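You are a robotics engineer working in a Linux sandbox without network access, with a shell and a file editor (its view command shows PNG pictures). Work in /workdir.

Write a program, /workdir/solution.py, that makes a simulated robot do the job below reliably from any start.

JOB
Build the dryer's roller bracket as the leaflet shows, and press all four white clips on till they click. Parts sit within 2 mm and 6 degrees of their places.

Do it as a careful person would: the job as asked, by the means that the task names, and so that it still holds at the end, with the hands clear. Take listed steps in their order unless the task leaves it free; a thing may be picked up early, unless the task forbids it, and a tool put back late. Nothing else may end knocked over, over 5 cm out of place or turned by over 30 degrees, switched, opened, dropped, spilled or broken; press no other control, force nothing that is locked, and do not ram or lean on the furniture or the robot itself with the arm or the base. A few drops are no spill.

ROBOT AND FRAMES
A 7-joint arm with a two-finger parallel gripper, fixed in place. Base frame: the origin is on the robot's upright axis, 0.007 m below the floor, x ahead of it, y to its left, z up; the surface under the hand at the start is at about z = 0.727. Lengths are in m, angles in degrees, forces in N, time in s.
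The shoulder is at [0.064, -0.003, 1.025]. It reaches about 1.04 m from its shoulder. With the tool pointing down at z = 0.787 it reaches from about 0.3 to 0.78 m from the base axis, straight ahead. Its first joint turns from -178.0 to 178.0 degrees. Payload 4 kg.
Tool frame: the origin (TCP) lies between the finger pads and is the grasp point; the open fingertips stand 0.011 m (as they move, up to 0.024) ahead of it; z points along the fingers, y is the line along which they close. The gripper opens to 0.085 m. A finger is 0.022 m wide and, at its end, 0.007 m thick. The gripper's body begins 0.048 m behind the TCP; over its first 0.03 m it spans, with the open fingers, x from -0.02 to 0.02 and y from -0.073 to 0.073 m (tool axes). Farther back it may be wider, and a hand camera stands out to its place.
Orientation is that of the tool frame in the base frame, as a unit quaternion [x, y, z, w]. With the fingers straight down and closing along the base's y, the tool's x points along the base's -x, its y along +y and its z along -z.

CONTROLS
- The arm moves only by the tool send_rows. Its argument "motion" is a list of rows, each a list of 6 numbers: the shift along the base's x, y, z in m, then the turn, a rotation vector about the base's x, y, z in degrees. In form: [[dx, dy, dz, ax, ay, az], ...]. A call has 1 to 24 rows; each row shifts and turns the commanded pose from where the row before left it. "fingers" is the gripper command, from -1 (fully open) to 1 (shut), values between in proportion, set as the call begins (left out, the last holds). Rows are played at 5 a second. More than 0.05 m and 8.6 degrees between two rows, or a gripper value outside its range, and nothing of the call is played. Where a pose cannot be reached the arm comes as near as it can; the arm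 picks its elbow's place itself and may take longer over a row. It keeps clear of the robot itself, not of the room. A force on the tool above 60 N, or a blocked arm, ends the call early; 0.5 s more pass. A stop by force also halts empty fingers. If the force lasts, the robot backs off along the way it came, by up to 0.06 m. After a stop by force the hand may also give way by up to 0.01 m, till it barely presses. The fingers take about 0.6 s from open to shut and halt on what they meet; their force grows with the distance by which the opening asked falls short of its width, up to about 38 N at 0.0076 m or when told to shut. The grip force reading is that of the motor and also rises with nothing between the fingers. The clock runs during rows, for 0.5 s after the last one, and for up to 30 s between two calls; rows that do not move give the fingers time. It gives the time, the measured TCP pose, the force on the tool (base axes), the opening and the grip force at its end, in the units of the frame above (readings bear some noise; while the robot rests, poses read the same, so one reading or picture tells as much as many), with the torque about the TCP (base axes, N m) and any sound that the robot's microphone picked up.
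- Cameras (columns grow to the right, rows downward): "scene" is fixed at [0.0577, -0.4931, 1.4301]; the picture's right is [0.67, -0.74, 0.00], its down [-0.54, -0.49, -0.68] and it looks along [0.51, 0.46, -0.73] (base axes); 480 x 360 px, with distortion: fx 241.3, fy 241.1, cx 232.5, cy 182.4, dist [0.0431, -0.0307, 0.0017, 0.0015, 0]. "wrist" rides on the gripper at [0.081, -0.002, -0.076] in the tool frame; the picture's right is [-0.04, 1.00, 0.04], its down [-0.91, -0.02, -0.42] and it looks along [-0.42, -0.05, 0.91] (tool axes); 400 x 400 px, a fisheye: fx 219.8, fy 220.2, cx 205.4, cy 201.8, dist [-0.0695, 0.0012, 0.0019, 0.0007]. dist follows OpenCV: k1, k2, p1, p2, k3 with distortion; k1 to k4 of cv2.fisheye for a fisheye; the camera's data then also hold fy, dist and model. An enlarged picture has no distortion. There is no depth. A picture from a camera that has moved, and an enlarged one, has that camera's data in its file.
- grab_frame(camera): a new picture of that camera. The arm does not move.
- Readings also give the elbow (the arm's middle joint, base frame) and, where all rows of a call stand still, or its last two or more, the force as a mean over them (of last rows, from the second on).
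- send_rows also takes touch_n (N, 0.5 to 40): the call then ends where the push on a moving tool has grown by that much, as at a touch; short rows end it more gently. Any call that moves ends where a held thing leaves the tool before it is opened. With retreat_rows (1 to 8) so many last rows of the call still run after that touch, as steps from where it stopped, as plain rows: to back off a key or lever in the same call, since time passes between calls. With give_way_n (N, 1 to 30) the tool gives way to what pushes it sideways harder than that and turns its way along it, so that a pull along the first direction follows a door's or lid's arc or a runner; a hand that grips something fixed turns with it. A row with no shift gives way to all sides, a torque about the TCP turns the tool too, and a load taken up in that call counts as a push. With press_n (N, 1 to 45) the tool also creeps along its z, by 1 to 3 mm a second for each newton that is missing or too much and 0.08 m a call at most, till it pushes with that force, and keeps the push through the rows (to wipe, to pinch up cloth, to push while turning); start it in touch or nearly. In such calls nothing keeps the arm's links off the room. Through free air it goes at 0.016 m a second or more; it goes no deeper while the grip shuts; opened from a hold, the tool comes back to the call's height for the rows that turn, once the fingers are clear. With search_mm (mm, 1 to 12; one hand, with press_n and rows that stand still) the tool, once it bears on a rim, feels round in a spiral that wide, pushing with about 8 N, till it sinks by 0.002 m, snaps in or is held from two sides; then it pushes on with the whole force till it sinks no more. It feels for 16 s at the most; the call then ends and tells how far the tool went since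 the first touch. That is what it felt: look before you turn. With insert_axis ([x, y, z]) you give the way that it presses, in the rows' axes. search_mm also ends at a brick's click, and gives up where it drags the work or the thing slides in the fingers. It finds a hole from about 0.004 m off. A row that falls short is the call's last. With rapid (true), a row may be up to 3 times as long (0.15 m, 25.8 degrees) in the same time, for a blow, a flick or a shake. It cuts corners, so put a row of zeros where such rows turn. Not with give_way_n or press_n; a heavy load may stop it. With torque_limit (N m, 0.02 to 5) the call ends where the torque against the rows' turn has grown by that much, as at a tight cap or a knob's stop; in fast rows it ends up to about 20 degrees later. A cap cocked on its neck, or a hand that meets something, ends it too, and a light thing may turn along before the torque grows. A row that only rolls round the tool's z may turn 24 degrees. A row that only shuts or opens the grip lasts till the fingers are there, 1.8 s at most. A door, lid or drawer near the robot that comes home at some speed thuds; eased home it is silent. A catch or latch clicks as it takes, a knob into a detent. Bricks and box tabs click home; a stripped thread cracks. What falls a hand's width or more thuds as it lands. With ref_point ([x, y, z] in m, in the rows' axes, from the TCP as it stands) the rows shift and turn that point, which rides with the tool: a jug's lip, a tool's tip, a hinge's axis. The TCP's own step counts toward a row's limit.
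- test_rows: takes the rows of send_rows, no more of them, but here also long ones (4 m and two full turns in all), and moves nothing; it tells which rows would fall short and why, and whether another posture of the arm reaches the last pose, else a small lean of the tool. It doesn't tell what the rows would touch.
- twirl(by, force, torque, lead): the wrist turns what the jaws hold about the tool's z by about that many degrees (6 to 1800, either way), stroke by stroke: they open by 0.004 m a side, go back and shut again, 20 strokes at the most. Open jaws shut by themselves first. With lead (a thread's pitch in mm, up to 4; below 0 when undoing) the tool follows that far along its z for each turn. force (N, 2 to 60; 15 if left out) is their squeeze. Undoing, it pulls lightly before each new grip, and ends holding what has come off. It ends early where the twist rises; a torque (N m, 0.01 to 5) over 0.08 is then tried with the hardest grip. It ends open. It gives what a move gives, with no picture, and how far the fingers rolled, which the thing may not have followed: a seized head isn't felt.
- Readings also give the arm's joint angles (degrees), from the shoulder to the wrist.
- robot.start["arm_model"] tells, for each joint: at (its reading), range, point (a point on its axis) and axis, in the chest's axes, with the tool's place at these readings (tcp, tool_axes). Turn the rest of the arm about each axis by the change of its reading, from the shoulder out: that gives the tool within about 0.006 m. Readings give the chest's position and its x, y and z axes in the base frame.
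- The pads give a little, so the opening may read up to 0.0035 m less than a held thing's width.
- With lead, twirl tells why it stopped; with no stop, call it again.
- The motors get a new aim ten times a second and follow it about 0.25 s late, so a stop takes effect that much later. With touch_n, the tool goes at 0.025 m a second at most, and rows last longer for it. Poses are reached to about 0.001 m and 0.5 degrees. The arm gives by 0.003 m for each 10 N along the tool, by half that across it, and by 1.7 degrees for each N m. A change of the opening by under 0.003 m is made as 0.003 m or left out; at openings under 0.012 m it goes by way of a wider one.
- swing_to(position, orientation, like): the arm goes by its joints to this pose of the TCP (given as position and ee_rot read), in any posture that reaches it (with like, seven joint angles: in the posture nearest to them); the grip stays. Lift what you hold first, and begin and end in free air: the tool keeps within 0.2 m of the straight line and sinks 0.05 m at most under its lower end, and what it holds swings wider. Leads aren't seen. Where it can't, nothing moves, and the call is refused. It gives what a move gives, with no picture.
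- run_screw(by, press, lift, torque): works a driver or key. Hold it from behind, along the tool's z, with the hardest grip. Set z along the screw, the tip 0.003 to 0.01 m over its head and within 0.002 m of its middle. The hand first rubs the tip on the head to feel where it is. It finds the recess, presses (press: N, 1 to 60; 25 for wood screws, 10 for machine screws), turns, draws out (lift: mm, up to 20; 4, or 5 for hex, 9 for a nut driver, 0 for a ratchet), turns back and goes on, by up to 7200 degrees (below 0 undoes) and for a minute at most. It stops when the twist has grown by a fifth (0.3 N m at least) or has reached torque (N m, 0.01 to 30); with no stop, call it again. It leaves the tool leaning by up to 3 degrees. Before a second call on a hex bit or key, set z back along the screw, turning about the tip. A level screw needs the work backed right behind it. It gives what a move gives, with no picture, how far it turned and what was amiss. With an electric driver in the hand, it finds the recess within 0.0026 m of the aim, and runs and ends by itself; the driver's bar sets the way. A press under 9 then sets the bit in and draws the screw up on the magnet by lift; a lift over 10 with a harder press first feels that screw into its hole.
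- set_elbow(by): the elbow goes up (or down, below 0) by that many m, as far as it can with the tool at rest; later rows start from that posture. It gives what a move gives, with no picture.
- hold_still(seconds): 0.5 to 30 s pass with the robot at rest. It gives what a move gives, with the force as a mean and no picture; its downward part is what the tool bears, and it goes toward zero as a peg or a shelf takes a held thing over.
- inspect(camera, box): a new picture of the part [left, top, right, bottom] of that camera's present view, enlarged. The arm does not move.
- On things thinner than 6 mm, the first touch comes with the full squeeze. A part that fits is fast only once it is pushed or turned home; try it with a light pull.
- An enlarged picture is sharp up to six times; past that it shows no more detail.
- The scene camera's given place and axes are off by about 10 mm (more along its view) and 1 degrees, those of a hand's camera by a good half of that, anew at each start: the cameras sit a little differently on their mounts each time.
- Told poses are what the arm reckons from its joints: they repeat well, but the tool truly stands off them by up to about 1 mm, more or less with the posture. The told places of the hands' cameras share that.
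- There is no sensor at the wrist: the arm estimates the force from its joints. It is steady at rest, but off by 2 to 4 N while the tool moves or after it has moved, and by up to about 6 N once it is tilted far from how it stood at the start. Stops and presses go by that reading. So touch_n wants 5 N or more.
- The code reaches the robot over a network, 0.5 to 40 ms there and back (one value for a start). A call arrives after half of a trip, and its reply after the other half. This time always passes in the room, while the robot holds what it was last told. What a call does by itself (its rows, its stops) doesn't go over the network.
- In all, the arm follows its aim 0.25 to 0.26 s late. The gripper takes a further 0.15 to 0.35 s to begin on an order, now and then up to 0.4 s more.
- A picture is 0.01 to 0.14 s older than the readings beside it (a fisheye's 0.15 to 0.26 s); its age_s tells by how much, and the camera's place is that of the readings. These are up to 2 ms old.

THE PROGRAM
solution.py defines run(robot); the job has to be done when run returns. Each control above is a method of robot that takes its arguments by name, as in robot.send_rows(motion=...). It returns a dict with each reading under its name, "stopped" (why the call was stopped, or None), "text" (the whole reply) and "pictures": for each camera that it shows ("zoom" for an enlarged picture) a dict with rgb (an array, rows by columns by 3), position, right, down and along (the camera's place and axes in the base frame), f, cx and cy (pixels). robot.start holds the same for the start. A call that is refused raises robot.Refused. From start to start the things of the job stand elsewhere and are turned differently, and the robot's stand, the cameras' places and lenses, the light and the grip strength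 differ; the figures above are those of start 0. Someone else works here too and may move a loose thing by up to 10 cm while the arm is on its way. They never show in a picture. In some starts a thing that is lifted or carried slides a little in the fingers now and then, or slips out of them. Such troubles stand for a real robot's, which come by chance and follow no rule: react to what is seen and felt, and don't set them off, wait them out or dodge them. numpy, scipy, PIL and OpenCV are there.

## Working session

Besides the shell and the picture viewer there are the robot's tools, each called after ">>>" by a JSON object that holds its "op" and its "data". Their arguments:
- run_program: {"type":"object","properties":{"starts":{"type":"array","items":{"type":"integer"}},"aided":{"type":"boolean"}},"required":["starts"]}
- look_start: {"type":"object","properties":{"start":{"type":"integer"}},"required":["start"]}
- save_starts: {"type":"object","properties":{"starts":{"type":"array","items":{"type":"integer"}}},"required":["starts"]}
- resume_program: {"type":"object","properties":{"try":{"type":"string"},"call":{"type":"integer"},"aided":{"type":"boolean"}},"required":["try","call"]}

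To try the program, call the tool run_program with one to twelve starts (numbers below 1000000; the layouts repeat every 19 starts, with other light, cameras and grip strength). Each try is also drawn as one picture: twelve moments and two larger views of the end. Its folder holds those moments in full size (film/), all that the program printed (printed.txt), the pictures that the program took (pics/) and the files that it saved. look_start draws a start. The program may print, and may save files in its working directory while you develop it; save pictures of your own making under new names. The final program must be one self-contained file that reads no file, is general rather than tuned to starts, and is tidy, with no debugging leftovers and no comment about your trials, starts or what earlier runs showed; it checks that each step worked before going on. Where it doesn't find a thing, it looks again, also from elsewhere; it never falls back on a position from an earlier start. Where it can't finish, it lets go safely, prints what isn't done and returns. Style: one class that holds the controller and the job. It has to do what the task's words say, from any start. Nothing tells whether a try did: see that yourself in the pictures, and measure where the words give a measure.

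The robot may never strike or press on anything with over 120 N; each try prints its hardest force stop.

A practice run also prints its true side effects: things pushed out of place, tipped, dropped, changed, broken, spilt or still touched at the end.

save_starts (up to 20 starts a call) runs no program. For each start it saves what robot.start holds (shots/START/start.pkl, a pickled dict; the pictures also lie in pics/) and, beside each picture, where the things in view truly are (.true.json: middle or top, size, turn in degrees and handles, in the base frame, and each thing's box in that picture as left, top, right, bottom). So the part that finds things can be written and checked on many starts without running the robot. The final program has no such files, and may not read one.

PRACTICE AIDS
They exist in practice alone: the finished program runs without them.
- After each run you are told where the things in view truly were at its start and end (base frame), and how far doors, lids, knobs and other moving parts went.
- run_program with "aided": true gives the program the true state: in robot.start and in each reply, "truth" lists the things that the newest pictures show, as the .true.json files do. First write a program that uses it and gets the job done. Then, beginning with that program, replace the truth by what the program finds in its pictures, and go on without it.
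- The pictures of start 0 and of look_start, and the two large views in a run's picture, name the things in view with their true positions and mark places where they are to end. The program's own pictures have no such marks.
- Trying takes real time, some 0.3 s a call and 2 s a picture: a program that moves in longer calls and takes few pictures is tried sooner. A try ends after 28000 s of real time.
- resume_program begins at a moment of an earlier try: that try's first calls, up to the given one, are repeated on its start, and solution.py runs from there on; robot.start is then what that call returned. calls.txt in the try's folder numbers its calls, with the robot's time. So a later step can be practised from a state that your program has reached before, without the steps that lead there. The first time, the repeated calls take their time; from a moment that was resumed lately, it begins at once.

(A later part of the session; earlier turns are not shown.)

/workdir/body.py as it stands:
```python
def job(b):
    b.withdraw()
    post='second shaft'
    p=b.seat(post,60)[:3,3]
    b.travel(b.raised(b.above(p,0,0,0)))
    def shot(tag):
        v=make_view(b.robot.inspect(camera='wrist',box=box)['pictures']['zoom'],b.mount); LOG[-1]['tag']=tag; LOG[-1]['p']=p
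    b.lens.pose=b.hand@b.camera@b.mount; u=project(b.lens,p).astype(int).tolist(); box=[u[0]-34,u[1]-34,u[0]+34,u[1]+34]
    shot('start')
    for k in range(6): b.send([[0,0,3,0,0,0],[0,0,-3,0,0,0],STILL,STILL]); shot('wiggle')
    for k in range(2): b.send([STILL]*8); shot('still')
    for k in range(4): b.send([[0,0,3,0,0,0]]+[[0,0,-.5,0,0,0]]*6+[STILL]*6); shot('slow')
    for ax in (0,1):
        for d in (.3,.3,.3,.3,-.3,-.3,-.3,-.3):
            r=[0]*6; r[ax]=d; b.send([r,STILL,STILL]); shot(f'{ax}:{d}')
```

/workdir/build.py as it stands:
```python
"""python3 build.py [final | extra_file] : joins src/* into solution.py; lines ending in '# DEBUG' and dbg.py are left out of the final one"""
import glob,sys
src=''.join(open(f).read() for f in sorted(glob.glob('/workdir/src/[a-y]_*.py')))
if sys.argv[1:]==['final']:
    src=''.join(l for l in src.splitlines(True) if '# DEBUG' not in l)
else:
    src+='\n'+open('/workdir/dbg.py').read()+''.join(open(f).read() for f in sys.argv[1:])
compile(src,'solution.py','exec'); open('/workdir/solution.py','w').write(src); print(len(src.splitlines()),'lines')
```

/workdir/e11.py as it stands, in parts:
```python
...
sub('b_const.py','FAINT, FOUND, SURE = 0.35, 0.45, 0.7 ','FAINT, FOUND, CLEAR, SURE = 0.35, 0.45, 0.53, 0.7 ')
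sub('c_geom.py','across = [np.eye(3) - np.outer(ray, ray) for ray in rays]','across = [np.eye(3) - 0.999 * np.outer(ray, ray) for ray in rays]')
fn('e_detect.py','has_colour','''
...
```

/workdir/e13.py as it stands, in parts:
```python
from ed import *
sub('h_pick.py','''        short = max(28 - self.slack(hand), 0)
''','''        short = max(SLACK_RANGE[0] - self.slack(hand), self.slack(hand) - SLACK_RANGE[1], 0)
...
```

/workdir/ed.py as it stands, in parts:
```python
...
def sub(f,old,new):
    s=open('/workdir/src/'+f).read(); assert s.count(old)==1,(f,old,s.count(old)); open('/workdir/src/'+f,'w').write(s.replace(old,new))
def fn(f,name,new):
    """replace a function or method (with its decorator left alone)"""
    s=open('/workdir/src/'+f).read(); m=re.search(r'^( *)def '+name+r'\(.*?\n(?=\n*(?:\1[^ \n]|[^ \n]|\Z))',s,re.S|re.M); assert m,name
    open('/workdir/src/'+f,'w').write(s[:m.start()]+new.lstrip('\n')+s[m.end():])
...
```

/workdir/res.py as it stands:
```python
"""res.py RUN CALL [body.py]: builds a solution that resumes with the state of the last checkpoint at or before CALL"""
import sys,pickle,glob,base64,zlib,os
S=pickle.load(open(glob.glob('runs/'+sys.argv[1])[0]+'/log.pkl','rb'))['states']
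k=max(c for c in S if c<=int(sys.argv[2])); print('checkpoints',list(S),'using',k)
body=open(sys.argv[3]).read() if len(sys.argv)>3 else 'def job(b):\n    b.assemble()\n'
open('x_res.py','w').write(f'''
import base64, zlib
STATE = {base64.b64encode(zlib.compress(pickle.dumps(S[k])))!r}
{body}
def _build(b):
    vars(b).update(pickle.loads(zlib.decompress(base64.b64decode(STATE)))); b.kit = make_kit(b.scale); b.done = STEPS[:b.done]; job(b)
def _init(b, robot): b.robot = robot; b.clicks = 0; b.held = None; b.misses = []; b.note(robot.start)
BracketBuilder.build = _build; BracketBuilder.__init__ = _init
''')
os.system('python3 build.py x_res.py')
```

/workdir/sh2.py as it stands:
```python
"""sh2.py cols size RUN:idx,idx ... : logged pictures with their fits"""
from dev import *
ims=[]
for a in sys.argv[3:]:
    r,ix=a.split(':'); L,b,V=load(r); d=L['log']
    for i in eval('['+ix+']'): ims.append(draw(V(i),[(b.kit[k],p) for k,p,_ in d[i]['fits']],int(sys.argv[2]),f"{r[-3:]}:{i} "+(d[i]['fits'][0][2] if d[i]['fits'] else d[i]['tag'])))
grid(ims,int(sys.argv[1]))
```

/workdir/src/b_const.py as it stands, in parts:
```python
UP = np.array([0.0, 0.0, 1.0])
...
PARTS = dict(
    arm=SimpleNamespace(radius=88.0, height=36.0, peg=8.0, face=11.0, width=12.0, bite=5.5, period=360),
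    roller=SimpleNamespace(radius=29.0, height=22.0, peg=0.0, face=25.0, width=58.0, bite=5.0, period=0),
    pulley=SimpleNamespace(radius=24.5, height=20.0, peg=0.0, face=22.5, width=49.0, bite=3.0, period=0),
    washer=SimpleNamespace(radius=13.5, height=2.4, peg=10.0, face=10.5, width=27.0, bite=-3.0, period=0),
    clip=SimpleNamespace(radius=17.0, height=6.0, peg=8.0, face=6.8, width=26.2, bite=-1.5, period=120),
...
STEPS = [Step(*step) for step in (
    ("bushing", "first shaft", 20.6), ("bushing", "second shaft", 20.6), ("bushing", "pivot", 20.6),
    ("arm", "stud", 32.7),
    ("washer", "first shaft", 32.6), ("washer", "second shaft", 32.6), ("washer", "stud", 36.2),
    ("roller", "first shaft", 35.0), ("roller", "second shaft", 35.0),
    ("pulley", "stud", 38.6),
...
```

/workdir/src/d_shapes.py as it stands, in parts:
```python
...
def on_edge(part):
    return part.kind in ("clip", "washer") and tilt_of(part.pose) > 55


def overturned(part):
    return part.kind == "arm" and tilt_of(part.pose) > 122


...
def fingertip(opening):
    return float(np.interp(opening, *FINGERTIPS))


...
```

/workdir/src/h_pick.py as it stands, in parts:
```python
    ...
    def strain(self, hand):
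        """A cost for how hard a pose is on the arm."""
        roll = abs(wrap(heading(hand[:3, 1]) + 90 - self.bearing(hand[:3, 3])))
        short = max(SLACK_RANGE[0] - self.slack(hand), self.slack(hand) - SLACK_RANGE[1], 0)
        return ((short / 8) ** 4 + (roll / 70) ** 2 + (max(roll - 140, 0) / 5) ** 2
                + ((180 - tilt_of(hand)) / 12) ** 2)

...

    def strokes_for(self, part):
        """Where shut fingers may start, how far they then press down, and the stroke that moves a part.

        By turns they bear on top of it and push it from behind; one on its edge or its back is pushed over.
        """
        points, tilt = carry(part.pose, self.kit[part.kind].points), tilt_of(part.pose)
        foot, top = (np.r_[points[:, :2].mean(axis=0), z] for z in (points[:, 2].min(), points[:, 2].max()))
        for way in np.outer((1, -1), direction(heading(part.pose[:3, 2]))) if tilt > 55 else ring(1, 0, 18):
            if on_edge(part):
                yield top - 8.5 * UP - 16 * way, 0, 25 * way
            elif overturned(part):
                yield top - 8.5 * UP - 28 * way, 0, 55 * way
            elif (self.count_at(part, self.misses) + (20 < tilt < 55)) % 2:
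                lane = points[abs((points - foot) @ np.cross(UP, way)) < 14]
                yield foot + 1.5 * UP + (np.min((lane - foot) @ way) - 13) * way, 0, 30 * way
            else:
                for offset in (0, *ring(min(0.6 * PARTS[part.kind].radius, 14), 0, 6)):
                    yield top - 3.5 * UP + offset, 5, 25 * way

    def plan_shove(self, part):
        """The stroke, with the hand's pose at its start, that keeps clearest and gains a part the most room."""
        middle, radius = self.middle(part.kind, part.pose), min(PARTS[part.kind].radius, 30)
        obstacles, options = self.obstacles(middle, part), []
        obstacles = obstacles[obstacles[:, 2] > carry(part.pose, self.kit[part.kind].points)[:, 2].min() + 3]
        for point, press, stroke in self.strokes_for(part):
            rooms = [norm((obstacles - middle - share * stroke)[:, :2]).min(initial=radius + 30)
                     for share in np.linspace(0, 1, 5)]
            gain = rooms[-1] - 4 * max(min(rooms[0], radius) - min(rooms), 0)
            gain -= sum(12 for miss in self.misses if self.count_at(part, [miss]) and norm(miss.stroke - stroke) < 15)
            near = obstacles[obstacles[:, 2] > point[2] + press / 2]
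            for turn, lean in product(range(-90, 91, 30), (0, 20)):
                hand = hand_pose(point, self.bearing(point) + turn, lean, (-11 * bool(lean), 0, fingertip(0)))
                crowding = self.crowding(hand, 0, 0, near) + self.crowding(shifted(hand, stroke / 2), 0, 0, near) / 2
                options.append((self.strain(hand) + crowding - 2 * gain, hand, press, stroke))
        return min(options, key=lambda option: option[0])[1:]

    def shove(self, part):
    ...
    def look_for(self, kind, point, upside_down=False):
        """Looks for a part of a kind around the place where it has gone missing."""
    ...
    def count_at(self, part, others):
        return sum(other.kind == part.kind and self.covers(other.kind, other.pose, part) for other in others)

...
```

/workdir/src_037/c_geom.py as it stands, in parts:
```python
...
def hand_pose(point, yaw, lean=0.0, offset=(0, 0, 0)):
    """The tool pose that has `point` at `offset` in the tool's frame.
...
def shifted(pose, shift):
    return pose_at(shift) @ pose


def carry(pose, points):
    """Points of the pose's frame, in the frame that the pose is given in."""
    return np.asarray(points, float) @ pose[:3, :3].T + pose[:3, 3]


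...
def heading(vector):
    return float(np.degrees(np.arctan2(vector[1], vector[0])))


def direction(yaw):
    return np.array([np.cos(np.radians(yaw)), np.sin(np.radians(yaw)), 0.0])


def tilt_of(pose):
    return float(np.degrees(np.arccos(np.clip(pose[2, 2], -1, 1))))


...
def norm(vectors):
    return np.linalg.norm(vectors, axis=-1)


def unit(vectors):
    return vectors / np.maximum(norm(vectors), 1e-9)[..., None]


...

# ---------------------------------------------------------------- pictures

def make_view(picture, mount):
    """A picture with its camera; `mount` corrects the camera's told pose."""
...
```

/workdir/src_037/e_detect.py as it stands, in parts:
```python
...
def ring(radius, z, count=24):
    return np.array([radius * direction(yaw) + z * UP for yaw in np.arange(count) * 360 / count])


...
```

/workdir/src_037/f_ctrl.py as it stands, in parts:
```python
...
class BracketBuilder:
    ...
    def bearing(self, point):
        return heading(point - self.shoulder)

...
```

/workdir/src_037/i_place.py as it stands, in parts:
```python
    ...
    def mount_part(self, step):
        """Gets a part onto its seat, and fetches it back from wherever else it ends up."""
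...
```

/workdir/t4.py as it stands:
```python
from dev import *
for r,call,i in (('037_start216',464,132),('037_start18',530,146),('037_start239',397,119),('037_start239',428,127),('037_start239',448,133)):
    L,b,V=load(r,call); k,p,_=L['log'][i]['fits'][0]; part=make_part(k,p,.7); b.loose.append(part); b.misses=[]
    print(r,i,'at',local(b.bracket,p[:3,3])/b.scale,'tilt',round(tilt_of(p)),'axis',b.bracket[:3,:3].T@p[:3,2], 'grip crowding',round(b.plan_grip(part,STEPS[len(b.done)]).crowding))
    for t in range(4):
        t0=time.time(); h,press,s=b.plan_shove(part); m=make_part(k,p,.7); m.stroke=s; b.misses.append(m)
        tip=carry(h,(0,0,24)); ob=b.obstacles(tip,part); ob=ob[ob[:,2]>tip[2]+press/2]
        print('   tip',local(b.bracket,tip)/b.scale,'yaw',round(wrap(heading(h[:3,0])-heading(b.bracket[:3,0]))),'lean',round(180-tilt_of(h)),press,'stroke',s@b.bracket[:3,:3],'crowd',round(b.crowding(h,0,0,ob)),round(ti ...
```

```bash
cd /workdir && grep ' plan ' runs/03[0-7]_*/log.txt | awk '$NF>425' | cut -c1-110; cat > e14.py <<'EOF'
from ed import *
fn('h_pick.py','plan_shove','''
    def plan_shove(self, part):
        """The stroke, with the hand's pose at its start, that keeps clearest and gains a part the most room."""
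        middle, points = self.middle(part.kind, part.pose), carry(part.pose, self.kit[part.kind].points)
        obstacles, options = self.obstacles(middle, part), []
        obstacles = obstacles[obstacles[:, 2] > points[:, 2].min() + 3]
        for starts, press, stroke in self.strokes_for(part):
            run = min(free_run(points[::3], unit(stroke), obstacles), norm(stroke))
            room = norm((obstacles - middle - run * unit(stroke))[:, :2]).min(initial=PARTS[part.kind].radius + 30)
            repeats = self.count_at(part, [miss for miss in self.misses if norm(miss.stroke - stroke) < 15])
            for point, turn, lean in product(starts, range(-90, 91, 20), (0, 20)):
                hand = hand_pose(point, self.bearing(point) + turn, lean, (-lean / 2, 0, fingertip(0)))
                near = obstacles[obstacles[:, 2] > point[2] + press / 2]
                crowding = self.crowding(hand, 0, 0, near) + self.crowding(shifted(hand, stroke / 2), 0, 0, near) / 4
                options.append((self.strain(hand) + crowding + 30 * repeats - 2 * (room + run), hand, press, stroke))
        return min(options, key=lambda option: option[0])[1:]
''')
fn('h_pick.py','strokes_for','''
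    def strokes_for(self, part):
        """Where shut fingers may start, how far they then press down, and the stroke that moves a part.

        By turns they bear on top of it and push it from behind; one on its edge or its back is pushed over.
        """
        points, tilt = carry(part.pose, self.kit[part.kind].points), tilt_of(part.pose)
        foot, top = (np.r_[points[:, :2].mean(axis=0), z] for z in (points[:, 2].min(), points[:, 2].max()))
        spread = np.vstack([(0, 0, 0), ring(min(0.6 * PARTS[part.kind].radius, 14), 0, 6)])
        for way in np.outer((1, -1), direction(heading(part.pose[:3, 2]))) if tilt > 55 else ring(1, 0, 18):
            if on_edge(part):
                yield [top - 8.5 * UP - 16 * way], 0, 25 * way
            elif overturned(part):
                yield [top - 8.5 * UP - 28 * way], 0, 55 * way
            elif (self.count_at(part, self.misses) + (20 < tilt < 55)) % 2:
                lane = points[abs((points - foot) @ np.cross(UP, way)) < 14]
                behind = foot + 1.5 * UP + (np.min((lane - foot) @ way) - 13) * way
                yield behind + np.outer((0, -8, 8), np.cross(UP, way)), 0, 30 * way
            else:
                yield top - 3.5 * UP + spread, 5, 25 * way
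''')
sub('c_geom.py','''

# ---------------------------------------------------------------- pictures''','''

def free_run(points, way, obstacles):
    """How far some points can slide along a level way before one of them meets something taller."""
    offsets = obstacles[:, None] - points
    ahead = offsets @ way
    in_way = (abs(offsets @ np.cross(UP, way)) < 2) & (ahead > 0) & (offsets[..., 2] > 0)
    return float(ahead[in_way].min(initial=np.inf))


# ---------------------------------------------------------------- pictures''')
EOF
python3 e14.py; python3 t4.py
```

```text
runs/035_start239/log.txt:[92 245s p32] plan 96.4 36.57 gap 5 lean 60.0 slack 460.78
runs/035_start239/log.txt:[331 1133s p81] plan 154.51 36.81 gap 8 lean 45.0 slack 502.72
runs/035_start239/log.txt:[392 1363s p89] plan 147.23 30.13 gap 8 lean 45.0 slack 501.49
runs/035_start239/log.txt:[569 1939s p122] plan 161.08 43.27 gap 8 lean 45.0 slack 501.54
runs/036_start307/log.txt:[103 201s p36] plan 8.29 0.89 gap 8 lean 20.0 slack 445.13
runs/037_start205/log.txt:[829 1637s p211] plan 71.34 0.0 gap 8 lean 67.0 slack 482.37
037_start216 132 at [ 87.13 -16.75  19.85] tilt 0 axis [0. 0. 1.] grip crowding 146
   tip [ 84.09 -27.09  22.16] yaw 48 lean 0 5 stroke [ -7.06 -23.98   0.  ] crowd 14 7.3
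   tip [102.02 -44.65  21.44] yaw 46 lean 0 0 stroke [-20.68  21.73   0.  ] crowd 0 3.2
   tip [ 84.09 -27.09  22.16] yaw 48 lean 0 5 stroke [ 10.   -22.91   0.  ] crowd 14 7.3
   tip [ 76.99 -44.73  21.44] yaw 48 lean 0 0 stroke [17.81 24.14  0.  ] crowd 0 3.2
037_start18 146 at [-96.75 -64.35   7.14] tilt 49 axis [-0.37 -0.66  0.66] grip crowding 127
   tip [-104.79  -94.67    1.26] yaw 157 lean 0 0 stroke [-1.55 29.96  0.  ] crowd 0 9.4
   tip [-97.94 -66.48  20.16] yaw 95 lean 0 5 stroke [  1.29 -24.97   0.  ] crowd 0 7.1
   tip [-124.75  -81.17    1.26] yaw 158 lean 0 0 stroke [29.24  6.73  0.  ] crowd 0 9.3
   tip [-97.94 -66.48  20.16] yaw 95 lean 0 5 stroke [-24.36  -5.6    0.  ] crowd 0 7.1
037_start239 119 at [-68.55  33.38  26.81] tilt 35 axis [ 0.29 -0.49  0.82] grip crowding 53
   tip [-66.52  57.47  22.71] yaw 180 lean 0 0 stroke [-10.83 -27.98   0.  ] crowd 0 3.5
   tip [-67.59  31.79  37.78] yaw -119 lean 0 5 stroke [ 21.39 -12.93   0.  ] crowd 0 4.2
   tip [-76.93  59.13  22.71] yaw 179 lean 0 0 stroke [  9.69 -28.39   0.  ] crowd 0 3.3
   tip [-67.59  31.79  37.78] yaw -119 lean 0 5 stroke [ 21.39 -12.93   0.  ] crowd 0 4.1
037_start239 127 at [-73.18  25.56  21.17] tilt 0 axis [0. 0. 1.] grip crowding 115
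   tip [-73.18  25.56  23.56] yaw -140 lean 0 5 stroke [24.53 -4.84  0.  ] crowd 0 7.7
   tip [-48.49  21.04  22.72] yaw -98 lean 0 0 stroke [-29.64  -4.61   0.  ] crowd 0 3.3
   tip [-73.18  25.56  23.56] yaw -140 lean 0 5 stroke [24.53 -4.84  0.  ] crowd 0 7.6
   tip [-69.95  56.81  22.72] yaw 180 lean 0 0 stroke [-10.83 -27.98   0.  ] crowd 0 3.4
037_start239 133 at [-87.62  26.86  20.84] tilt 0 axis [0. 0. 1.] grip crowding 87
   tip [-77.21  28.48  23.22] yaw 180 lean 0 5 stroke [24.53 -4.84  0.  ] crowd 0 7.7
   tip [-59.75  19.67  22.39] yaw -98 lean 0 0 stroke [-25.67  15.52   0.  ] crowd 0 3.3
   tip [-77.21  28.48  23.22] yaw 180 lean 0 5 stroke [ 15.68 -19.47   0.  ] crowd 0 7.8
   tip [-60.24  22.76  22.39] yaw -79 lean 0 0 stroke [-29.64  -4.61   0.  ] crowd 0 3.4
```

```bash
cd /workdir && cat > e15.py <<'EOF'
from ed import *
fn('c_geom.py','free_run','''
def free_run(points, way, obstacles):
    """How far some points can slide along a level way before one that is free now meets something taller."""
    offsets = obstacles[:, None] - points
    ahead, taller = offsets @ way, offsets[..., 2] > 0
    free = ~np.any(taller & (norm(offsets[..., :2]) < 4), axis=0)
    return float(ahead[(abs(offsets @ np.cross(UP, way)) < 2) & (ahead > 0) & taller & free].min(initial=np.inf))
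''')
sub('h_pick.py','free_run(points[::3], unit','free_run(np.vstack([points[::3], starts[0]]), unit')
EOF
python3 e15.py; python3 t4.py
```

```text
037_start216 132 at [ 87.13 -16.75  19.85] tilt 0 axis [0. 0. 1.] grip crowding 146
   tip [ 84.09 -27.09  22.16] yaw 48 lean 0 5 stroke [  1.56 -24.95   0.  ] crowd 14 7.2
   tip [ 90.95 -46.63  21.44] yaw 47 lean 0 0 stroke [-12.    27.49   0.  ] crowd 0 3.2
   tip [ 84.09 -27.09  22.16] yaw 48 lean 0 5 stroke [  1.56 -24.95   0.  ] crowd 14 7.3
   tip [ 76.99 -44.73  21.44] yaw 48 lean 0 0 stroke [17.81 24.14  0.  ] crowd 0 3.3
037_start18 146 at [-96.75 -64.35   7.14] tilt 49 axis [-0.37 -0.66  0.66] grip crowding 127
   tip [-124.75  -81.17    1.26] yaw 158 lean 0 0 stroke [29.24  6.73  0.  ] crowd 0 9.5
   tip [-97.94 -66.48  20.16] yaw 95 lean 0 5 stroke [ -7.33 -23.9    0.  ] crowd 0 7.2
   tip [-72.55 -77.98   1.26] yaw 53 lean 0 0 stroke [-29.77   3.68   0.  ] crowd 0 9.0
   tip [-97.94 -66.48  20.16] yaw 95 lean 0 5 stroke [-20.98 -13.6    0.  ] crowd 0 7.2
037_start239 119 at [-68.55  33.38  26.81] tilt 35 axis [ 0.29 -0.49  0.82] grip crowding 53
   tip [-36.46  28.27  22.71] yaw -177 lean 0 0 stroke [-29.64  -4.61   0.  ] crowd 0 3.4
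   tip [-67.59  31.79  37.78] yaw -119 lean 0 5 stroke [ 21.39 -12.93   0.  ] crowd 0 4.3
   tip [-66.52  57.47  22.71] yaw 180 lean 0 0 stroke [-10.83 -27.98   0.  ] crowd 0 3.4
   tip [-67.59  31.79  37.78] yaw -119 lean 0 5 stroke [  8.08 -23.66   0.  ] crowd 0 4.3
037_start239 127 at [-73.18  25.56  21.17] tilt 0 axis [0. 0. 1.] grip crowding 115
   tip [-73.18  25.56  23.56] yaw -140 lean 0 5 stroke [24.53 -4.84  0.  ] crowd 0 7.9
   tip [-48.49  21.04  22.72] yaw -98 lean 0 0 stroke [-29.64  -4.61   0.  ] crowd 0 3.6
   tip [-73.18  25.56  23.56] yaw -140 lean 0 5 stroke [24.53 -4.84  0.  ] crowd 0 8.0
   tip [-69.95  56.81  22.72] yaw 180 lean 0 0 stroke [-10.83 -27.98   0.  ] crowd 0 3.5
037_start239 133 at [-87.62  26.86  20.84] tilt 0 axis [0. 0. 1.] grip crowding 87
   tip [-77.21  28.48  23.22] yaw 180 lean 0 5 stroke [24.53 -4.84  0.  ] crowd 0 7.6
   tip [-59.75  19.67  22.39] yaw -98 lean 0 0 stroke [-25.67  15.52   0.  ] crowd 0 3.4
   tip [-77.21  28.48  23.22] yaw 180 lean 0 5 stroke [ 15.68 -19.47   0.  ] crowd 0 7.6
   tip [-60.24  22.76  22.39] yaw -79 lean 0 0 stroke [-29.64  -4.61   0.  ] crowd 0 3.5
```

```bash
cd /workdir && cat > j.py <<'EOF'
def job(b):
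    b.aim = b.hand; b.unseen = []; step = STEPS[len(b.done)]
    for p in b.loose: p.stroke = np.zeros(3)
    b.look_for(step.kind, (b.hand @ b.camera)[:3, 3])
    b.mount_part(step)
EOF
python3 res.py 037_start216 459 j.py
```

```text
1689 lines
checkpoints [48, 73, 98, 123, 158, 185, 211, 236, 261, 288, 313, 338, 363, 438] using 438
```

>>> {"op": "resume_program", "data": {"try": "037_start216", "call": 459}}

```text
start 216: the program ran to its end; ended at 1006 s after 74 calls; force stops 0; side effects: none; picture: runs/038_start216/film.png
truly, at the start (base frame, m): dryer roller bracket middle [0.756, 0.134, 0.771], turned -74.0 degrees; bronze bushing middle [0.503, 0.36, 0.732], turned 156.0 degrees; red fiber washer middle [0.607, 0.326, 0.749], turned 77.0 degrees; black drum roller middle [0.686, 0.447, 0.748], turned 174.0 degrees; red fiber washer middle [0.605, 0.389, 0.749], turned 107.0 degrees; bronze bushing middle [0.694, -0.035, 0.744], turned -160.0 degrees; red fiber washer middle [0.624, -0.072, 0.749], turned -85.0 degrees; black drum roller middle [0.708, -0.245, 0.748], turned -93.0 degrees; red fiber washer middle [0.625, -0.133, 0.749], turned -86.0 degrees; bronze bushing middle [0.655, 0.545, 0.732], turned 96.0 degrees; idler arm middle [0.626, 0.128, 0.763], turned 110.0 degrees; red fiber washer middle [0.61, 0.259, 0.749], turned 75.0 degrees; yellow idler pulley middle [0.751, -0.123, 0.747], turned -159.0 degrees; white retaining clip middle [0.67, 0.387, 0.748], turned -88.0 degrees; white retaining clip middle [0.692, -0.128, 0.748], turned -86.0 degrees; white retaining clip middle [0.598, 0.451, 0.748], turned -73.0 degrees
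truly, at the end (base frame, m): dryer roller bracket middle [0.757, 0.134, 0.771], turned -74.0 degrees; red fiber washer middle [0.789, 0.023, 0.794], turned 48.0 degrees; black drum roller middle [0.724, 0.245, 0.782], turned 160.0 degrees; red fiber washer middle [0.724, 0.245, 0.794], turned 92.0 degrees; black drum roller middle [0.789, 0.023, 0.782], turned -2.0 degrees; idler arm middle [0.747, 0.129, 0.786], turned -73.0 degrees; yellow idler pulley middle [0.751, 0.113, 0.785], turned -127.0 degrees; white retaining clip middle [0.67, 0.387, 0.748], turned -88.0 degrees; white retaining clip middle [0.728, 0.246, 0.798], turned -74.0 degrees; white retaining clip middle [0.792, 0.024, 0.798], turned -74.0 degrees; white retaining clip middle [0.78, 0.052, 0.761], turned 92.0 degrees; dryer parts board middle [0.725, 0.131, 0.74], turned -88.0 degrees; leaflet middle [0.998, -0.187, 0.859], turned -86.0 degrees; white guest towel middle [1.149, 0.235, 0.895], its own corners [[1.133, 0.345, 0.779], [1.145, 0.127, 0.779], [1.168, 0.126, 0.806], [1.154, 0.344, 0.805]], 11% lying open
built 1004
```

```bash
cd /workdir && python3 res.py 037_start18 525 j.py
```

```text
1689 lines
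checkpoints [45, 70, 95, 120, 156, 181, 206, 231, 257, 283, 308, 333, 358, 433, 511] using 511
```

>>> {"op": "resume_program", "data": {"try": "037_start18", "call": 525}}

```text
start 18: the program ran to its end; ended at 2179 s after 415 calls; force stops 0; side effects: none; picture: runs/039_start18/film.png
truly, at the start (base frame, m): dryer roller bracket middle [0.71, 0.033, 0.764], turned -93.0 degrees; bronze bushing middle [0.515, 0.222, 0.736], turned 36.0 degrees; red fiber washer middle [0.545, 0.262, 0.741], turned 61.0 degrees; black drum roller middle [0.573, 0.479, 0.729], turned 114.0 degrees; red fiber washer middle [0.544, 0.323, 0.741], turned 90.0 degrees; bronze bushing middle [0.452, 0.09, 0.724], turned 153.0 degrees; red fiber washer middle [0.54, -0.144, 0.741], turned 103.0 degrees; black drum roller middle [0.466, -0.214, 0.729], turned 33.0 degrees; red fiber washer middle [0.541, -0.205, 0.741], turned -87.0 degrees; bronze bushing middle [0.421, 0.197, 0.724], turned -76.0 degrees; idler arm middle [0.563, 0.073, 0.755], turned 86.0 degrees; red fiber washer middle [0.544, 0.194, 0.741], turned -73.0 degrees; yellow idler pulley middle [0.536, -0.067, 0.74], turned 153.0 degrees; white retaining clip middle [0.61, 0.323, 0.74], turned -68.0 degrees; white retaining clip middle [0.606, -0.204, 0.74], turned -93.0 degrees; white retaining clip middle [0.542, 0.389, 0.74], turned -108.0 degrees
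truly, at the end (base frame, m): dryer roller bracket middle [0.711, 0.034, 0.764], turned -93.0 degrees; red fiber washer middle [0.704, -0.083, 0.787], turned 28.0 degrees; black drum roller middle [0.717, 0.151, 0.775], turned 50.0 degrees; black drum roller middle [0.705, -0.084, 0.775], turned 60.0 degrees; red fiber washer middle [0.717, 0.151, 0.787], turned -44.0 degrees; idler arm middle [0.699, 0.032, 0.779], turned -93.0 degrees; yellow idler pulley middle [0.698, 0.016, 0.778], turned 164.0 degrees; white retaining clip middle [0.708, -0.084, 0.792], turned -93.0 degrees; white retaining clip middle [0.574, -0.062, 0.733], turned -73.0 degrees; white retaining clip middle [0.583, 0.04, 0.733], turned 13.0 degrees; white retaining clip middle [0.721, 0.151, 0.792], turned -93.0 degrees; dryer parts board middle [0.653, 0.058, 0.732], turned -90.0 degrees
14 RuntimeError('the clip would not go on')
```

```bash
cd /workdir && python3 res.py 037_start239 392 j.py
```

```text
1689 lines
checkpoints [49, 74, 108, 133, 168, 193, 218, 244, 269, 294, 319, 345, 370] using 370
```

>>> {"op": "resume_program", "data": {"try": "037_start239", "call": 392}}

```text
start 239: the program ran to its end; ended at 809 s after 50 calls; force stops 0; side effects: none; picture: runs/040_start239/film.png
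truly, at the start (base frame, m): dryer roller bracket middle [0.699, 0.091, 0.767], turned 111.0 degrees; bronze bushing middle [0.571, 0.341, 0.739], turned -140.0 degrees; red fiber washer middle [0.517, 0.32, 0.744], turned 98.0 degrees; black drum roller middle [0.519, 0.531, 0.738], turned 66.0 degrees; red fiber washer middle [0.511, 0.383, 0.744], turned 110.0 degrees; bronze bushing middle [0.409, 0.125, 0.728], turned -56.0 degrees; red fiber washer middle [0.563, -0.086, 0.744], turned 96.0 degrees; black drum roller middle [0.506, -0.199, 0.732], turned -113.0 degrees; red fiber washer middle [0.57, -0.148, 0.744], turned 95.0 degrees; bronze bushing middle [0.555, 0.282, 0.739], turned -122.0 degrees; idler arm middle [0.564, 0.121, 0.759], turned -84.0 degrees; red fiber washer middle [0.526, 0.251, 0.744], turned -74.0 degrees; yellow idler pulley middle [0.469, 0.041, 0.731], turned 88.0 degrees; white retaining clip middle [0.577, 0.385, 0.744], turned -92.0 degrees; white retaining clip middle [0.636, -0.138, 0.744], turned -83.0 degrees; white retaining clip middle [0.501, 0.445, 0.744], turned -73.0 degrees
truly, at the end (base frame, m): dryer roller bracket middle [0.699, 0.091, 0.767], turned 111.0 degrees; black drum roller middle [0.657, 0.201, 0.778], turned 12.0 degrees; red fiber washer middle [0.742, -0.019, 0.79], turned 57.0 degrees; red fiber washer middle [0.656, 0.201, 0.79], turned 131.0 degrees; black drum roller middle [0.742, -0.02, 0.778], turned -107.0 degrees; idler arm middle [0.709, 0.097, 0.783], turned 111.0 degrees; yellow idler pulley middle [0.703, 0.112, 0.781], turned 94.0 degrees; white retaining clip middle [0.577, 0.385, 0.744], turned -92.0 degrees; white retaining clip middle [0.697, 0.018, 0.76], turned -93.0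 degrees; white retaining clip middle [0.501, 0.445, 0.744], turned -73.0 degrees; white retaining clip middle [0.742, -0.016, 0.795], turned -8.0 degrees; dryer parts board middle [0.651, 0.129, 0.735], turned -84.0 degrees; leaflet middle [0.953, -0.176, 0.854], turned -83.0 degrees; white guest towel middle [1.071, 0.239, 0.853], its own corners [[1.033, 0.277, 0.717], [1.106, 0.097, 0.807], [1.096, 0.159, 0.749], [1.06, 0.374, 0.768]], 15% lying open
built 807
```

```bash
cd /workdir; python3 st.py '03[89]_*'; python3 st.py '040_*'; for r in 038_start216 040_start239; do grep -v -e turned -e press runs/$r/log.txt | cut -c1-120 | head -16; echo; done;  grep -v -e turned -e press -e ==== -e ' post ' -e ' held ' -e ' free ' -e feel runs/039_start18/log.txt | cut -c1-110 | head -120
```

```text
## 038_start216 1 steps; cli@2:D|DF|E|c
## 039_start18 2 steps; cli@2:(49)DF|E|E|VE|(57)DF|E|V(55)DF|E|E|V(63)DF|(58)DF|V(58)D|cU|cS|||||cS|(23)cS :RuntimeError: the clip would not go on
## 040_start239 1 steps; cli@2:E|E|c
[2 782s p0] found clip 0.57 [764.5   51.25 755.17] tilt 0.52
[2 782s p0] candidates 0.57
[2 782s p0] ===== ('clip', 'second shaft', 60.7)
[4 816s p1] examine clip 0.67 [764.84  50.36 755.45] tilt 0.72
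[6 823s p2] hover clip 0.65 [-0.08 -0.03  1.21] miss 0.10
[6 823s p2] DRAG clip [-10.2    0.    26.18] 5 [-23.49  -8.55   0.  ]
[14 845s p3] found clip 0.69 [762.54  49.84 754.89] tilt 0.28
[14 845s p3] candidates 0.69
[14 845s p3] ===== ('clip', 'second shaft', 60.7)
[16 879s p4] examine clip 0.68 [762.6   49.65 754.8 ] tilt 0.19
[18 885s p5] hover clip 0.61 [-0.09 -0.04  2.07] miss 0.09
[20 888s p6] hover clip 0.65 [ 0.07 -0.05 -0.92] miss 0.23
[20 888s p6] DRAG clip [-26.12 -11.48  25.5 ] 0 [22.98 19.28  0.  ]
[28 906s p7] found clip NONE
[28 906s p7] candidates
[28 906s p7] ===== ('clip', 'second shaft', 60.7)

[2 687s p0] found clip NONE
[2 687s p0] candidates
[2 687s p0] ===== ('clip', 'first shaft', 60.7)
[4 720s p1] examine clip NONE
[6 725s p2] found clip 0.54 [ 563.27 -258.87  742.11] tilt 66.69
[6 725s p2] candidates 0.54
[6 725s p2] ===== ('clip', 'first shaft', 60.7)
[8 748s p3] examine clip NONE
[8 748s p3] ===== ('clip', 'first shaft', 60.7)
[10 753s p4] examine clip 0.86 [ 570.79 -214.26  740.74] tilt 1.63
[12 756s p5] hover clip 0.84 [-0.06  0.16  0.82] miss 0.09
[12 756s p5] plan 0.57 0.0 gap 8 lean 0.0 slack 176.29
[15 761s p5] closed 0.24 38.5 [-0.15 -0.25 -0.18] [-0.4, 0.3, 1.9]
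[21 769s p7] post first shaft 0.82 [ 0.68 -0.02  0.34] miss 0.23
[23 771s p8] held clip 0.7 [ 0.42  0.59 -0.  ] [0.  0.  0.6]
[23 771s p8] free clip 0.72 [-0.42  0.66 -0.89] [ 1.  1. -0.]

[2 946s p0] found clip 0.55 [654.05 127.68 744.24] tilt 49.35
[2 946s p0] candidates 0.55 0.49
[4 979s p1] examine clip 0.78 [653.1  130.39 738.32] tilt 49.72
[6 987s p2] hover clip 0.79 [ 0.08 -0.03 -1.45] miss 0.26
[6 987s p2] DRAG clip [-14.82  27.83  18.3 ] 0 [  5.21 -29.54   0.  ]
[14 1014s p3] found clip NONE
[14 1014s p3] candidates
[16 1048s p4] examine clip NONE
[18 1057s p5] examine clip NONE
[38 1085s p15] mat 762.0 280.0 scale 318.2 317.78
[38 1085s p15] bracket [710.11  34.12 729.76] -92.94 [0.44 0.59 0.41 0.59 0.39 0.58]
[38 1085s p15] loose c64 b59 b58 b57 c55 b55 c46
[40 1118s p16] examine clip NONE
[42 1129s p17] examine clip 0.76 [656.13 119.91 737.79] tilt 57.93
[44 1137s p18] hover clip 0.74 [ 0.13  0.   -0.15] miss 0.29
[44 1137s p18] DRAG clip [-16.09   9.4   32.3 ] 0 [ 21.58 -12.61  -0.  ]
[56 1161s p19] found clip NONE
[56 1161s p19] candidates
[58 1195s p20] examine clip NONE
[78 1226s p30] mat 762.0 280.0 scale 317.78 317.78
[78 1226s p30] bracket [710.47  33.88 729.75] -93.06 [0.32 0.33 0.38 0.57 0.43 0.59]
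[78 1226s p30] loose b78 c63 b59 c57 b56 c48 b46 c46
[80 1260s p31] examine clip 0.76 [654.77 120.11 737.  ] tilt 55.53
[82 1268s p32] hover clip 0.73 [ 0.17 -0.02 -0.1 ] miss 0.37
[82 1268s p32] DRAG clip [-5.22 30.68 17.66] 0 [ -5.21 -29.54   0.  ]
[90 1294s p33] found clip NONE
[90 1294s p33] candidates
[92 1327s p34] examine clip NONE
[94 1336s p35] examine clip NONE
[114 1367s p45] mat 762.0 280.0 scale 317.78 317.78
[114 1367s p45] bracket [710.26  34.11 729.56] -92.94 [0.43 0.59 0.4  0.58 0.38 0.54]
[114 1367s p45] loose c62 b56 b56 c55 b51 b50 c49 c47 c47
[116 1401s p46] examine clip 0.71 [656.42  98.67 738.18] tilt 63.73
[118 1410s p47] hover clip 0.71 [ 0.08 -0.   -0.22] miss 0.16
[118 1410s p47] DRAG clip [-17.2    8.29  34.6 ] 0 [23.14 -9.46 -0.  ]
[132 1437s p48] found clip NONE
[132 1437s p48] candidates
[134 1471s p49] examine clip 0.73 [656.22  99.94 737.85] tilt 58.94
[136 1483s p50] hover clip 0.73 [0.02 0.03 0.49] miss 0.09
[136 1483s p50] DRAG clip [-18.39   3.3   32.41] 0 [24.61 -4.42 -0.  ]
[148 1507s p51] found clip NONE
[148 1507s p51] candidates
[171 1570s p61] mat 762.0 280.0 scale 317.78 317.78
[171 1570s p61] bracket [710.52  34.   729.88] -92.99 [0.44 0.59 0.35 0.57 0.43 0.59]
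[171 1570s p61] loose b83 c66 c62 b61 b58 b55 b52 c49 c47 b47 c45
[173 1603s p62] examine clip 0.76 [655.81  99.3  737.65] tilt 58.83
[175 1614s p63] hover clip 0.75 [ 0.12 -0.01  0.  ] miss 0.29
[175 1614s p63] DRAG clip [13.89 -0.2  34.35] 0 [-24.9    2.28   0.  ]
[189 1639s p64] found clip 0.74 [631.93  97.47 728.82] tilt 0.32
[189 1639s p64] candidates 0.74
[191 1672s p65] examine clip 0.88 [632.4   97.45 728.95] tilt 0.16
[193 1674s p66] hover clip 0.87 [ 0.01 -0.15  0.81] miss 0.28
[193 1674s p66] plan 0.63 0.0 gap 8 lean 5.0 slack 175.63
[196 1679s p66] closed -0.13 37.2 [-0.18 -0.31  1.05] [-0.9, 3.5, 3.0]
[211 1702s p69] lowered True [-0.12  0.27  0.59] [-1.5, 3.3, 2.2]
[217 1709s p71] seated clip 0.86 [-0.27  0.22  0.09] miss 0.07
[238 1735s p73] seated clip 0.84 [-0.07  0.25  0.28] miss 0.02
[259 1762s p75] seated clip 0.84 [0.31 0.4  0.54] miss 0.25
[261 1764s p76] examine clip 0.81 [701.86  84.97 765.13] tilt 1.04
[261 1764s p76] HUNG clip 0.81 [ 0.33  0.36 -0.75] [  0.9   0.9 119.5]
[263 1767s p77] examine clip 0.81 [701.96  85.04 765.09] tilt 0.52
[265 1769s p78] hover clip 0.79 [ 0.04 -0.1   0.81] miss 0.17
[265 1769s p78] plan 0.15 0.0 gap 8 lean 0.0 slack 84.47
[268 1774s p78] closed 0.27 40.2 [0.38 0.   1.07] [0.9, 1.4, 3.4]
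[270 1776s p78] SETDOWN [577.86 -57.19 754.69] 179.84 -26.41
[276 1796s p79] found clip 0.74 [577.67 -60.36 729.01] tilt 0.15
[276 1796s p79] candidates 0.74
[278 1828s p80] examine clip 0.85 [577.62 -60.42 729.31] tilt 0.23
[290 1847s p81] hover clip 0.76 [0.02 0.19 0.  ] miss 0.41
[290 1847s p81] plan 71.89 0.0 gap 8 lean 67.0 slack 462.37
[298 1858s p82] examine clip 0.83 [577.5  -60.69 728.94] tilt 0.12
[313 1898s p83] hover clip 0.78 [ 0.01 -0.11 -3.94] miss 0.25
[313 1898s p83] plan 71.78 0.0 gap 8 lean 67.0 slack 459.97
[321 1910s p84] examine clip 0.83 [577.65 -60.3  728.96] tilt 0.31
[336 1953s p85] hover clip 0.78 [-0.   -0.06 -3.54] miss 0.12
[336 1953s p85] plan 71.8 0.0 gap 8 lean 67.0 slack 460.14
[344 1964s p86] examine clip 0.83 [577.41 -60.29 728.49] tilt 0.48
[357 1994s p87] hover clip 0.45 [ 0.12 -0.34  9.98] miss 0.05
[357 1994s p87] plan 72.03 0.0 gap 8 lean 67.0 slack 467.56
[365 2006s p88] examine clip 0.84 [578.07 -60.39 729.38] tilt 0.29
[370 2030s p89] hover clip 0.84 [0.   0.06 0.25] miss 0.15
[370 2030s p89] plan 71.8 0.0 gap 8 lean 67.0 slack 462.19
[373 2035s p89] closed -0.53 38.0 [-0.12 -0.21  0.28] [-1.1, 5.5, 3.3]
[375 2038s p89] SETDOWN [658.02 286.   754.81] 63.78 -37.96
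[389 2076s p90] found clip 0.66 [592.07 100.74 733.09] tilt 25.16
[389 2076s p90] candidates 0.66 0.49
[394 2114s p91] examine clip 0.87 [592.25 100.82 732.92] tilt 23.34
[396 2120s p92] hover clip 0.86 [ 0.01 -0.05  0.79] miss 0.07
[396 2120s p92] plan 42.6 34.03 gap 3 lean 20.0 slack 203.8
[399 2126s p92] closed -0.93 44.0 [-0.02 -0.04  0.29] [-0.4, 2.8, 2.5]
[401 2128s p92] SETDOWN [569.56 -56.26 757.02] 179.73 -23.87
[407 2148s p93] found clip 0.73 [576.81 -60.59 728.87] tilt 0.07
[407 2148s p93] candidates 0.73 0.69
Traceback (most recent call last):
  File "solution.py", line 1672, in run
    try: b.build(); print('built', round(b.reading['time']))
         ~~~~~~~^^
  File "solution.py", line 1687, in _build
  File "solution.py", line 1684, in job
    b.mount_part(step)
    ~~~~~~~~~~~~^^^^^^
  File "solution.py", line 1570, in mount_part
    raise RuntimeError(f"the {step.kind} would not go on")
RuntimeError: the clip would not go on
```

```bash
cd /workdir && awk '($1>=279 && $1<=296) || ($1>=371 && $1<=388)' runs/039_start18/moves.txt | sed "s/{'fingers': \(.\{4\}\)[^}]*}/f\1/; s/the commanded pose.*//" | cut -c1-250 | tr -s ' '; python3 sh2.py 3 400 039_start18:3,19,17 038_start216:7 040_start239:0 039_start18:91
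```

```text
279 travel<hover<approach 16 [ 71.37 -4.61 -65.12] f0.02 [566.7 -55.1 834.2] F [-2.3, 5.1, -0.3] op 41.4 0.1 [-54 100 -74 145 175 98 -95] ['out of reach, approached as far as the arm can: row 10 (row 10: joint 4, 5 at its end (1 is at the shoulder)
280 withdraw<stand_clear<travel 2 [0. 0. 3.38] [567.1 -55.9 837.4] F [0.0, 6.8, 1.7] op 41.4 0.1 [-55 111 -84 145 175 100 -79] 
281 stand_clear<travel<hover 5 [ 0. 0. 112.36] [567.1 -55.8 840.2] F [0.4, 6.6, 1.2] op 41.4 0.0 [-55 112 -86 145 174 100 -78] ['out of reach, approached as far as the arm can: row 1 (row 1: joint 4, 5 at its end (1 is at the shoulder); short
282 swing<travel<hover 2 [0. 0. 0.] [567.1 -56. 840.2] F [0.4, 6.6, 1.2] op 41.4 0.1 [-55 112 -86 145 174 100 -78] 
283 swing<travel<hover<approach 3 [0. 0. 0.] [567.1 -56. 840.2] F [0.4, 6.6, 1.3] op 41.4 0.0 [-55 112 -86 145 174 100 -78] 
284 travel<hover<approach 7 [ -0.9 0.16 -63.27] f0.02 [567.5 -55.7 830.6] F [0.4, 6.3, 1.2] op 41.4 0.0 [-54 100 -73 144 175 97 -96] ['out of reach, approached as far as the arm can: row 1 (row 1: joint 4, 5 at its end (1 is at the shoulder); sho
285 withdraw<stand_clear<travel 2 [0. 0. 7.11] [567.5 -56. 837.9] F [0.4, 5.5, 1.5] op 41.4 0.0 [-54 99 -74 145 174 97 -96] 
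286 stand_clear<travel<hover 5 [ 0. 0. 112.23] [569.2 -56.5 847.8] F [-0.6, 5.6, -0.9] op 41.4 0.1 [-54 108 -86 145 171 100 -81] ['out of reach, approached as far as the arm can: row 1 (row 1: joint 4 at its end (1 is at the shoulder); short 
287 swing<travel<hover<approach< 0 [0 0 0] [569. -56. 950.9] F [0.5, 5.5, 2.8] op 41.4 0.0 [ -55 72 -87 145 148 87 -107] 
288 swing<travel<hover<approach 3 [0. 0. 0.] [569. -55.7 950.7] F [0.5, 5.5, 2.8] op 41.4 0.1 [ -55 72 -87 145 148 87 -107] 
289 travel<hover<approach 10 [ -2.8 -0.14 -173.77] f0.02 [570.6 -55.9 939.4] F [-0.1, 4.9, 1.0] op 41.4 0.1 [ -54 76 -86 145 150 90 -105] ['out of reach, approached as far as the arm can: row 1 (row 1: joint 4 at its end (1 is at the shoul
291 take<mount_part<job 7 [ -4.36 0.32 -178.49] {'touch_n': 10} [572.3 -55.9 929. ] F [-0.8, 6.2, 1.9] op 41.4 0.0 [ -54 79 -86 145 152 91 -103] ['out of reach, approached as far as the arm can: row 1 (row 1: joint 4 at its end (1 is at th
292 settle<take<mount_part 4 [ 0. -0. -12.] {'touch_n': 8} [572.5 -56.4 917.3] F [-1.1, 6.0, 0.5] op 41.4 0.1 [ -53 83 -86 145 154 93 -100] 
293 withdraw<take<mount_part 6 [ 0. 0. 88.53] [ 571.5 -56.1 1006.4] F [-0.9, 5.5, -0.4] op 41.4 0.1 [ -58 70 -102 141 134 86 -98] 
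294 stand_clear<travel<examine 5 [ 0. 0. 112.5] [ 572.1 -56. 1118.5] F [-1.2, 3.8, 1.4] op 41.4 0.0 [ -64 59 -118 129 114 79 -86] 
295 swing<travel<examine 2 [0. 0. 0.] [ 572. -56.3 1117.8] F [-1.2, 3.8, 1.4] op 41.4 0.1 [ -64 60 -118 129 114 79 -86] 
296 swing<travel<examine<approac 3 [0. 0. 0.] [ 572. -56.3 1117.9] F [-1.2, 3.8, 1.5] op 41.4 0.1 [ -64 60 -118 129 114 79 -86] 
371 take<mount_part<job 2 [ 0. 0.13 -15.92] {'touch_n': 10} [566.7 -55.6 761.2] F [0.9, 4.3, 2.6] op 41.4 0.0 [-58 111 -62 139 11 -92 88] 
372 settle<take<mount_part 4 [ 0. 0. -12.] {'touch_n': 8} [567.1 -55.6 749. ] F [-0.7, 6.1, 2.2] op 41.4 0.1 [-57 109 -58 138 13 -91 84] 
373 close_on<take<mount_part<job 4 [0. 0. 0.] f0.64 [566.9 -55.6 749.5] F [-1.1, 5.5, 3.3] op 24.7 38.0 [-57 109 -58 138 13 -92 84] 
374 close_on<take<mount_part 3 [ 0. 0. 12.28] [566.6 -54.9 761.8] F [-0.3, 5.1, 1.5] op 24.7 38.1 [-57 108 -60 140 11 -93 84] 
375 withdraw<close_on<take 5 [ 0. 0. 75.94] [567.1 -55.9 837.5] F [-2.1, 6.0, 2.2] op 24.7 37.8 [ -56 113 -85 145 -4 -100 104] 
376 travel<hover<set_down 24 [ 75.62 282.78 3.76] [613.1 122.6 839.6] F [-1.2, 3.1, 0.8] op 24.7 38.3 [ -21 90 -111 82 -86 -103 176] ['out of reach, approached as far as the arm can: row 16 (row 16: joint 7 at its end (1 is at the shoulder);
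377 travel<hover<set_down 12 [ 15.75 58.91 -61.39] [613.3 122.3 839.9] F [-1.1, 3.1, 0.9] op 24.7 37.8 [ -21 90 -111 82 -86 -103 176] ['out of reach, approached as far as the arm can: row 1 (row 1: joint 7 at its end (1 is at the shoulder); s
378 travel<hover<set_down 22 [ 44.72 163.7 -60.09] [613.1 122.2 843.5] F [-1.9, 4.6, 1.3] op 24.7 37.8 [ -21 90 -111 82 -87 -104 176] ['out of reach, approached as far as the arm can: row 2 (row 2: joint 7 at its end (1 is at the shoulder); s
379 travel<hover<set_down 21 [ 44.92 163.8 -63.69] [613. 122.2 843.2] F [-1.9, 4.6, 1.3] op 24.7 38.1 [ -21 90 -111 82 -87 -104 176] ['out of reach, approached as far as the arm can: row 1 (row 1: joint 7 at its end (1 is at the shoulder); s
380 set_down<mount_part<job 24 [ 33.77 122.85 -66.29] {'touch_n': 8} [613.3 121.7 842.4] F [-1.7, 3.5, 2.2] op 24.7 37.7 [ -20 90 -112 82 -86 -105 176] ['out of reach, approached as far as the arm can: row 1 (row 1: joint 7 at its end (1 is at 
381 set_down<mount_part<job 9 [ 11.26 40.95 -22.1 ] {'touch_n': 8} [613.3 121.8 841.3] F [-0.1, 3.0, 2.0] op 24.7 37.2 [ -20 90 -111 82 -86 -105 176] ['out of reach, approached as far as the arm can: row 1 (row 1: joint 7 at its end (1 is at t
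382 let_go<mount_part<job<_build 3 [0. 0. 0.] f0.17 [613.3 121.8 841.3] F [-0.1, 2.9, 2.1] op 35.7 0.0 [ -20 90 -111 82 -86 -105 176] 
383 withdraw<let_go<mount_part 6 [ 0. 0. 87.17] [612.8 120.5 867. ] F [-0.8, 2.6, 3.1] op 35.3 0.0 [ -19 89 -115 80 -86 -109 175] ['out of reach, approached as far as the arm can: row 2 (row 2: joint 7 at its end (1 is at the shoulder); s
384 stand_clear<travel<look_down 5 [ -5.34 -2.55 107.95] [610.8 118.2 902.1] F [-0.6, 2.8, 2.0] op 35.7 0.1 [ -20 84 -114 78 -90 -108 175] ['out of reach, approached as far as the arm can: row 2 (row 2: joint 7 at its end (1 is at the shoulde
385 swing<travel<look_down<look_ 0 [0 0 0] [652.6 283.2 949.9] F [-2.5, 3.0, 3.8] op 35.7 0.0 [54 70 48 29 4 97 83] 
386 swing<travel<look_down<look_ 3 [0. 0. 0.] [652.6 283.2 949.8] F [-2.6, 3.0, 3.8] op 35.7 0.0 [54 70 48 29 4 97 83] 
387 travel<look_down<look_for 24 [-106.58 -182.53 15.42] f-1.0 [546.5 101.8 966.2] F [0.3, 2.4, 3.6] op 85.1 0.0 [ 48 30 55 95 -31 60 27] 
388 travel<look_down<look_for 1 [0. 0. 0.] f-1.0 [546.5 101.7 966.2] F [0.3, 2.3, 3.6] op 85.1 0.0 [ 48 30 55 95 -31 60 27] 
```

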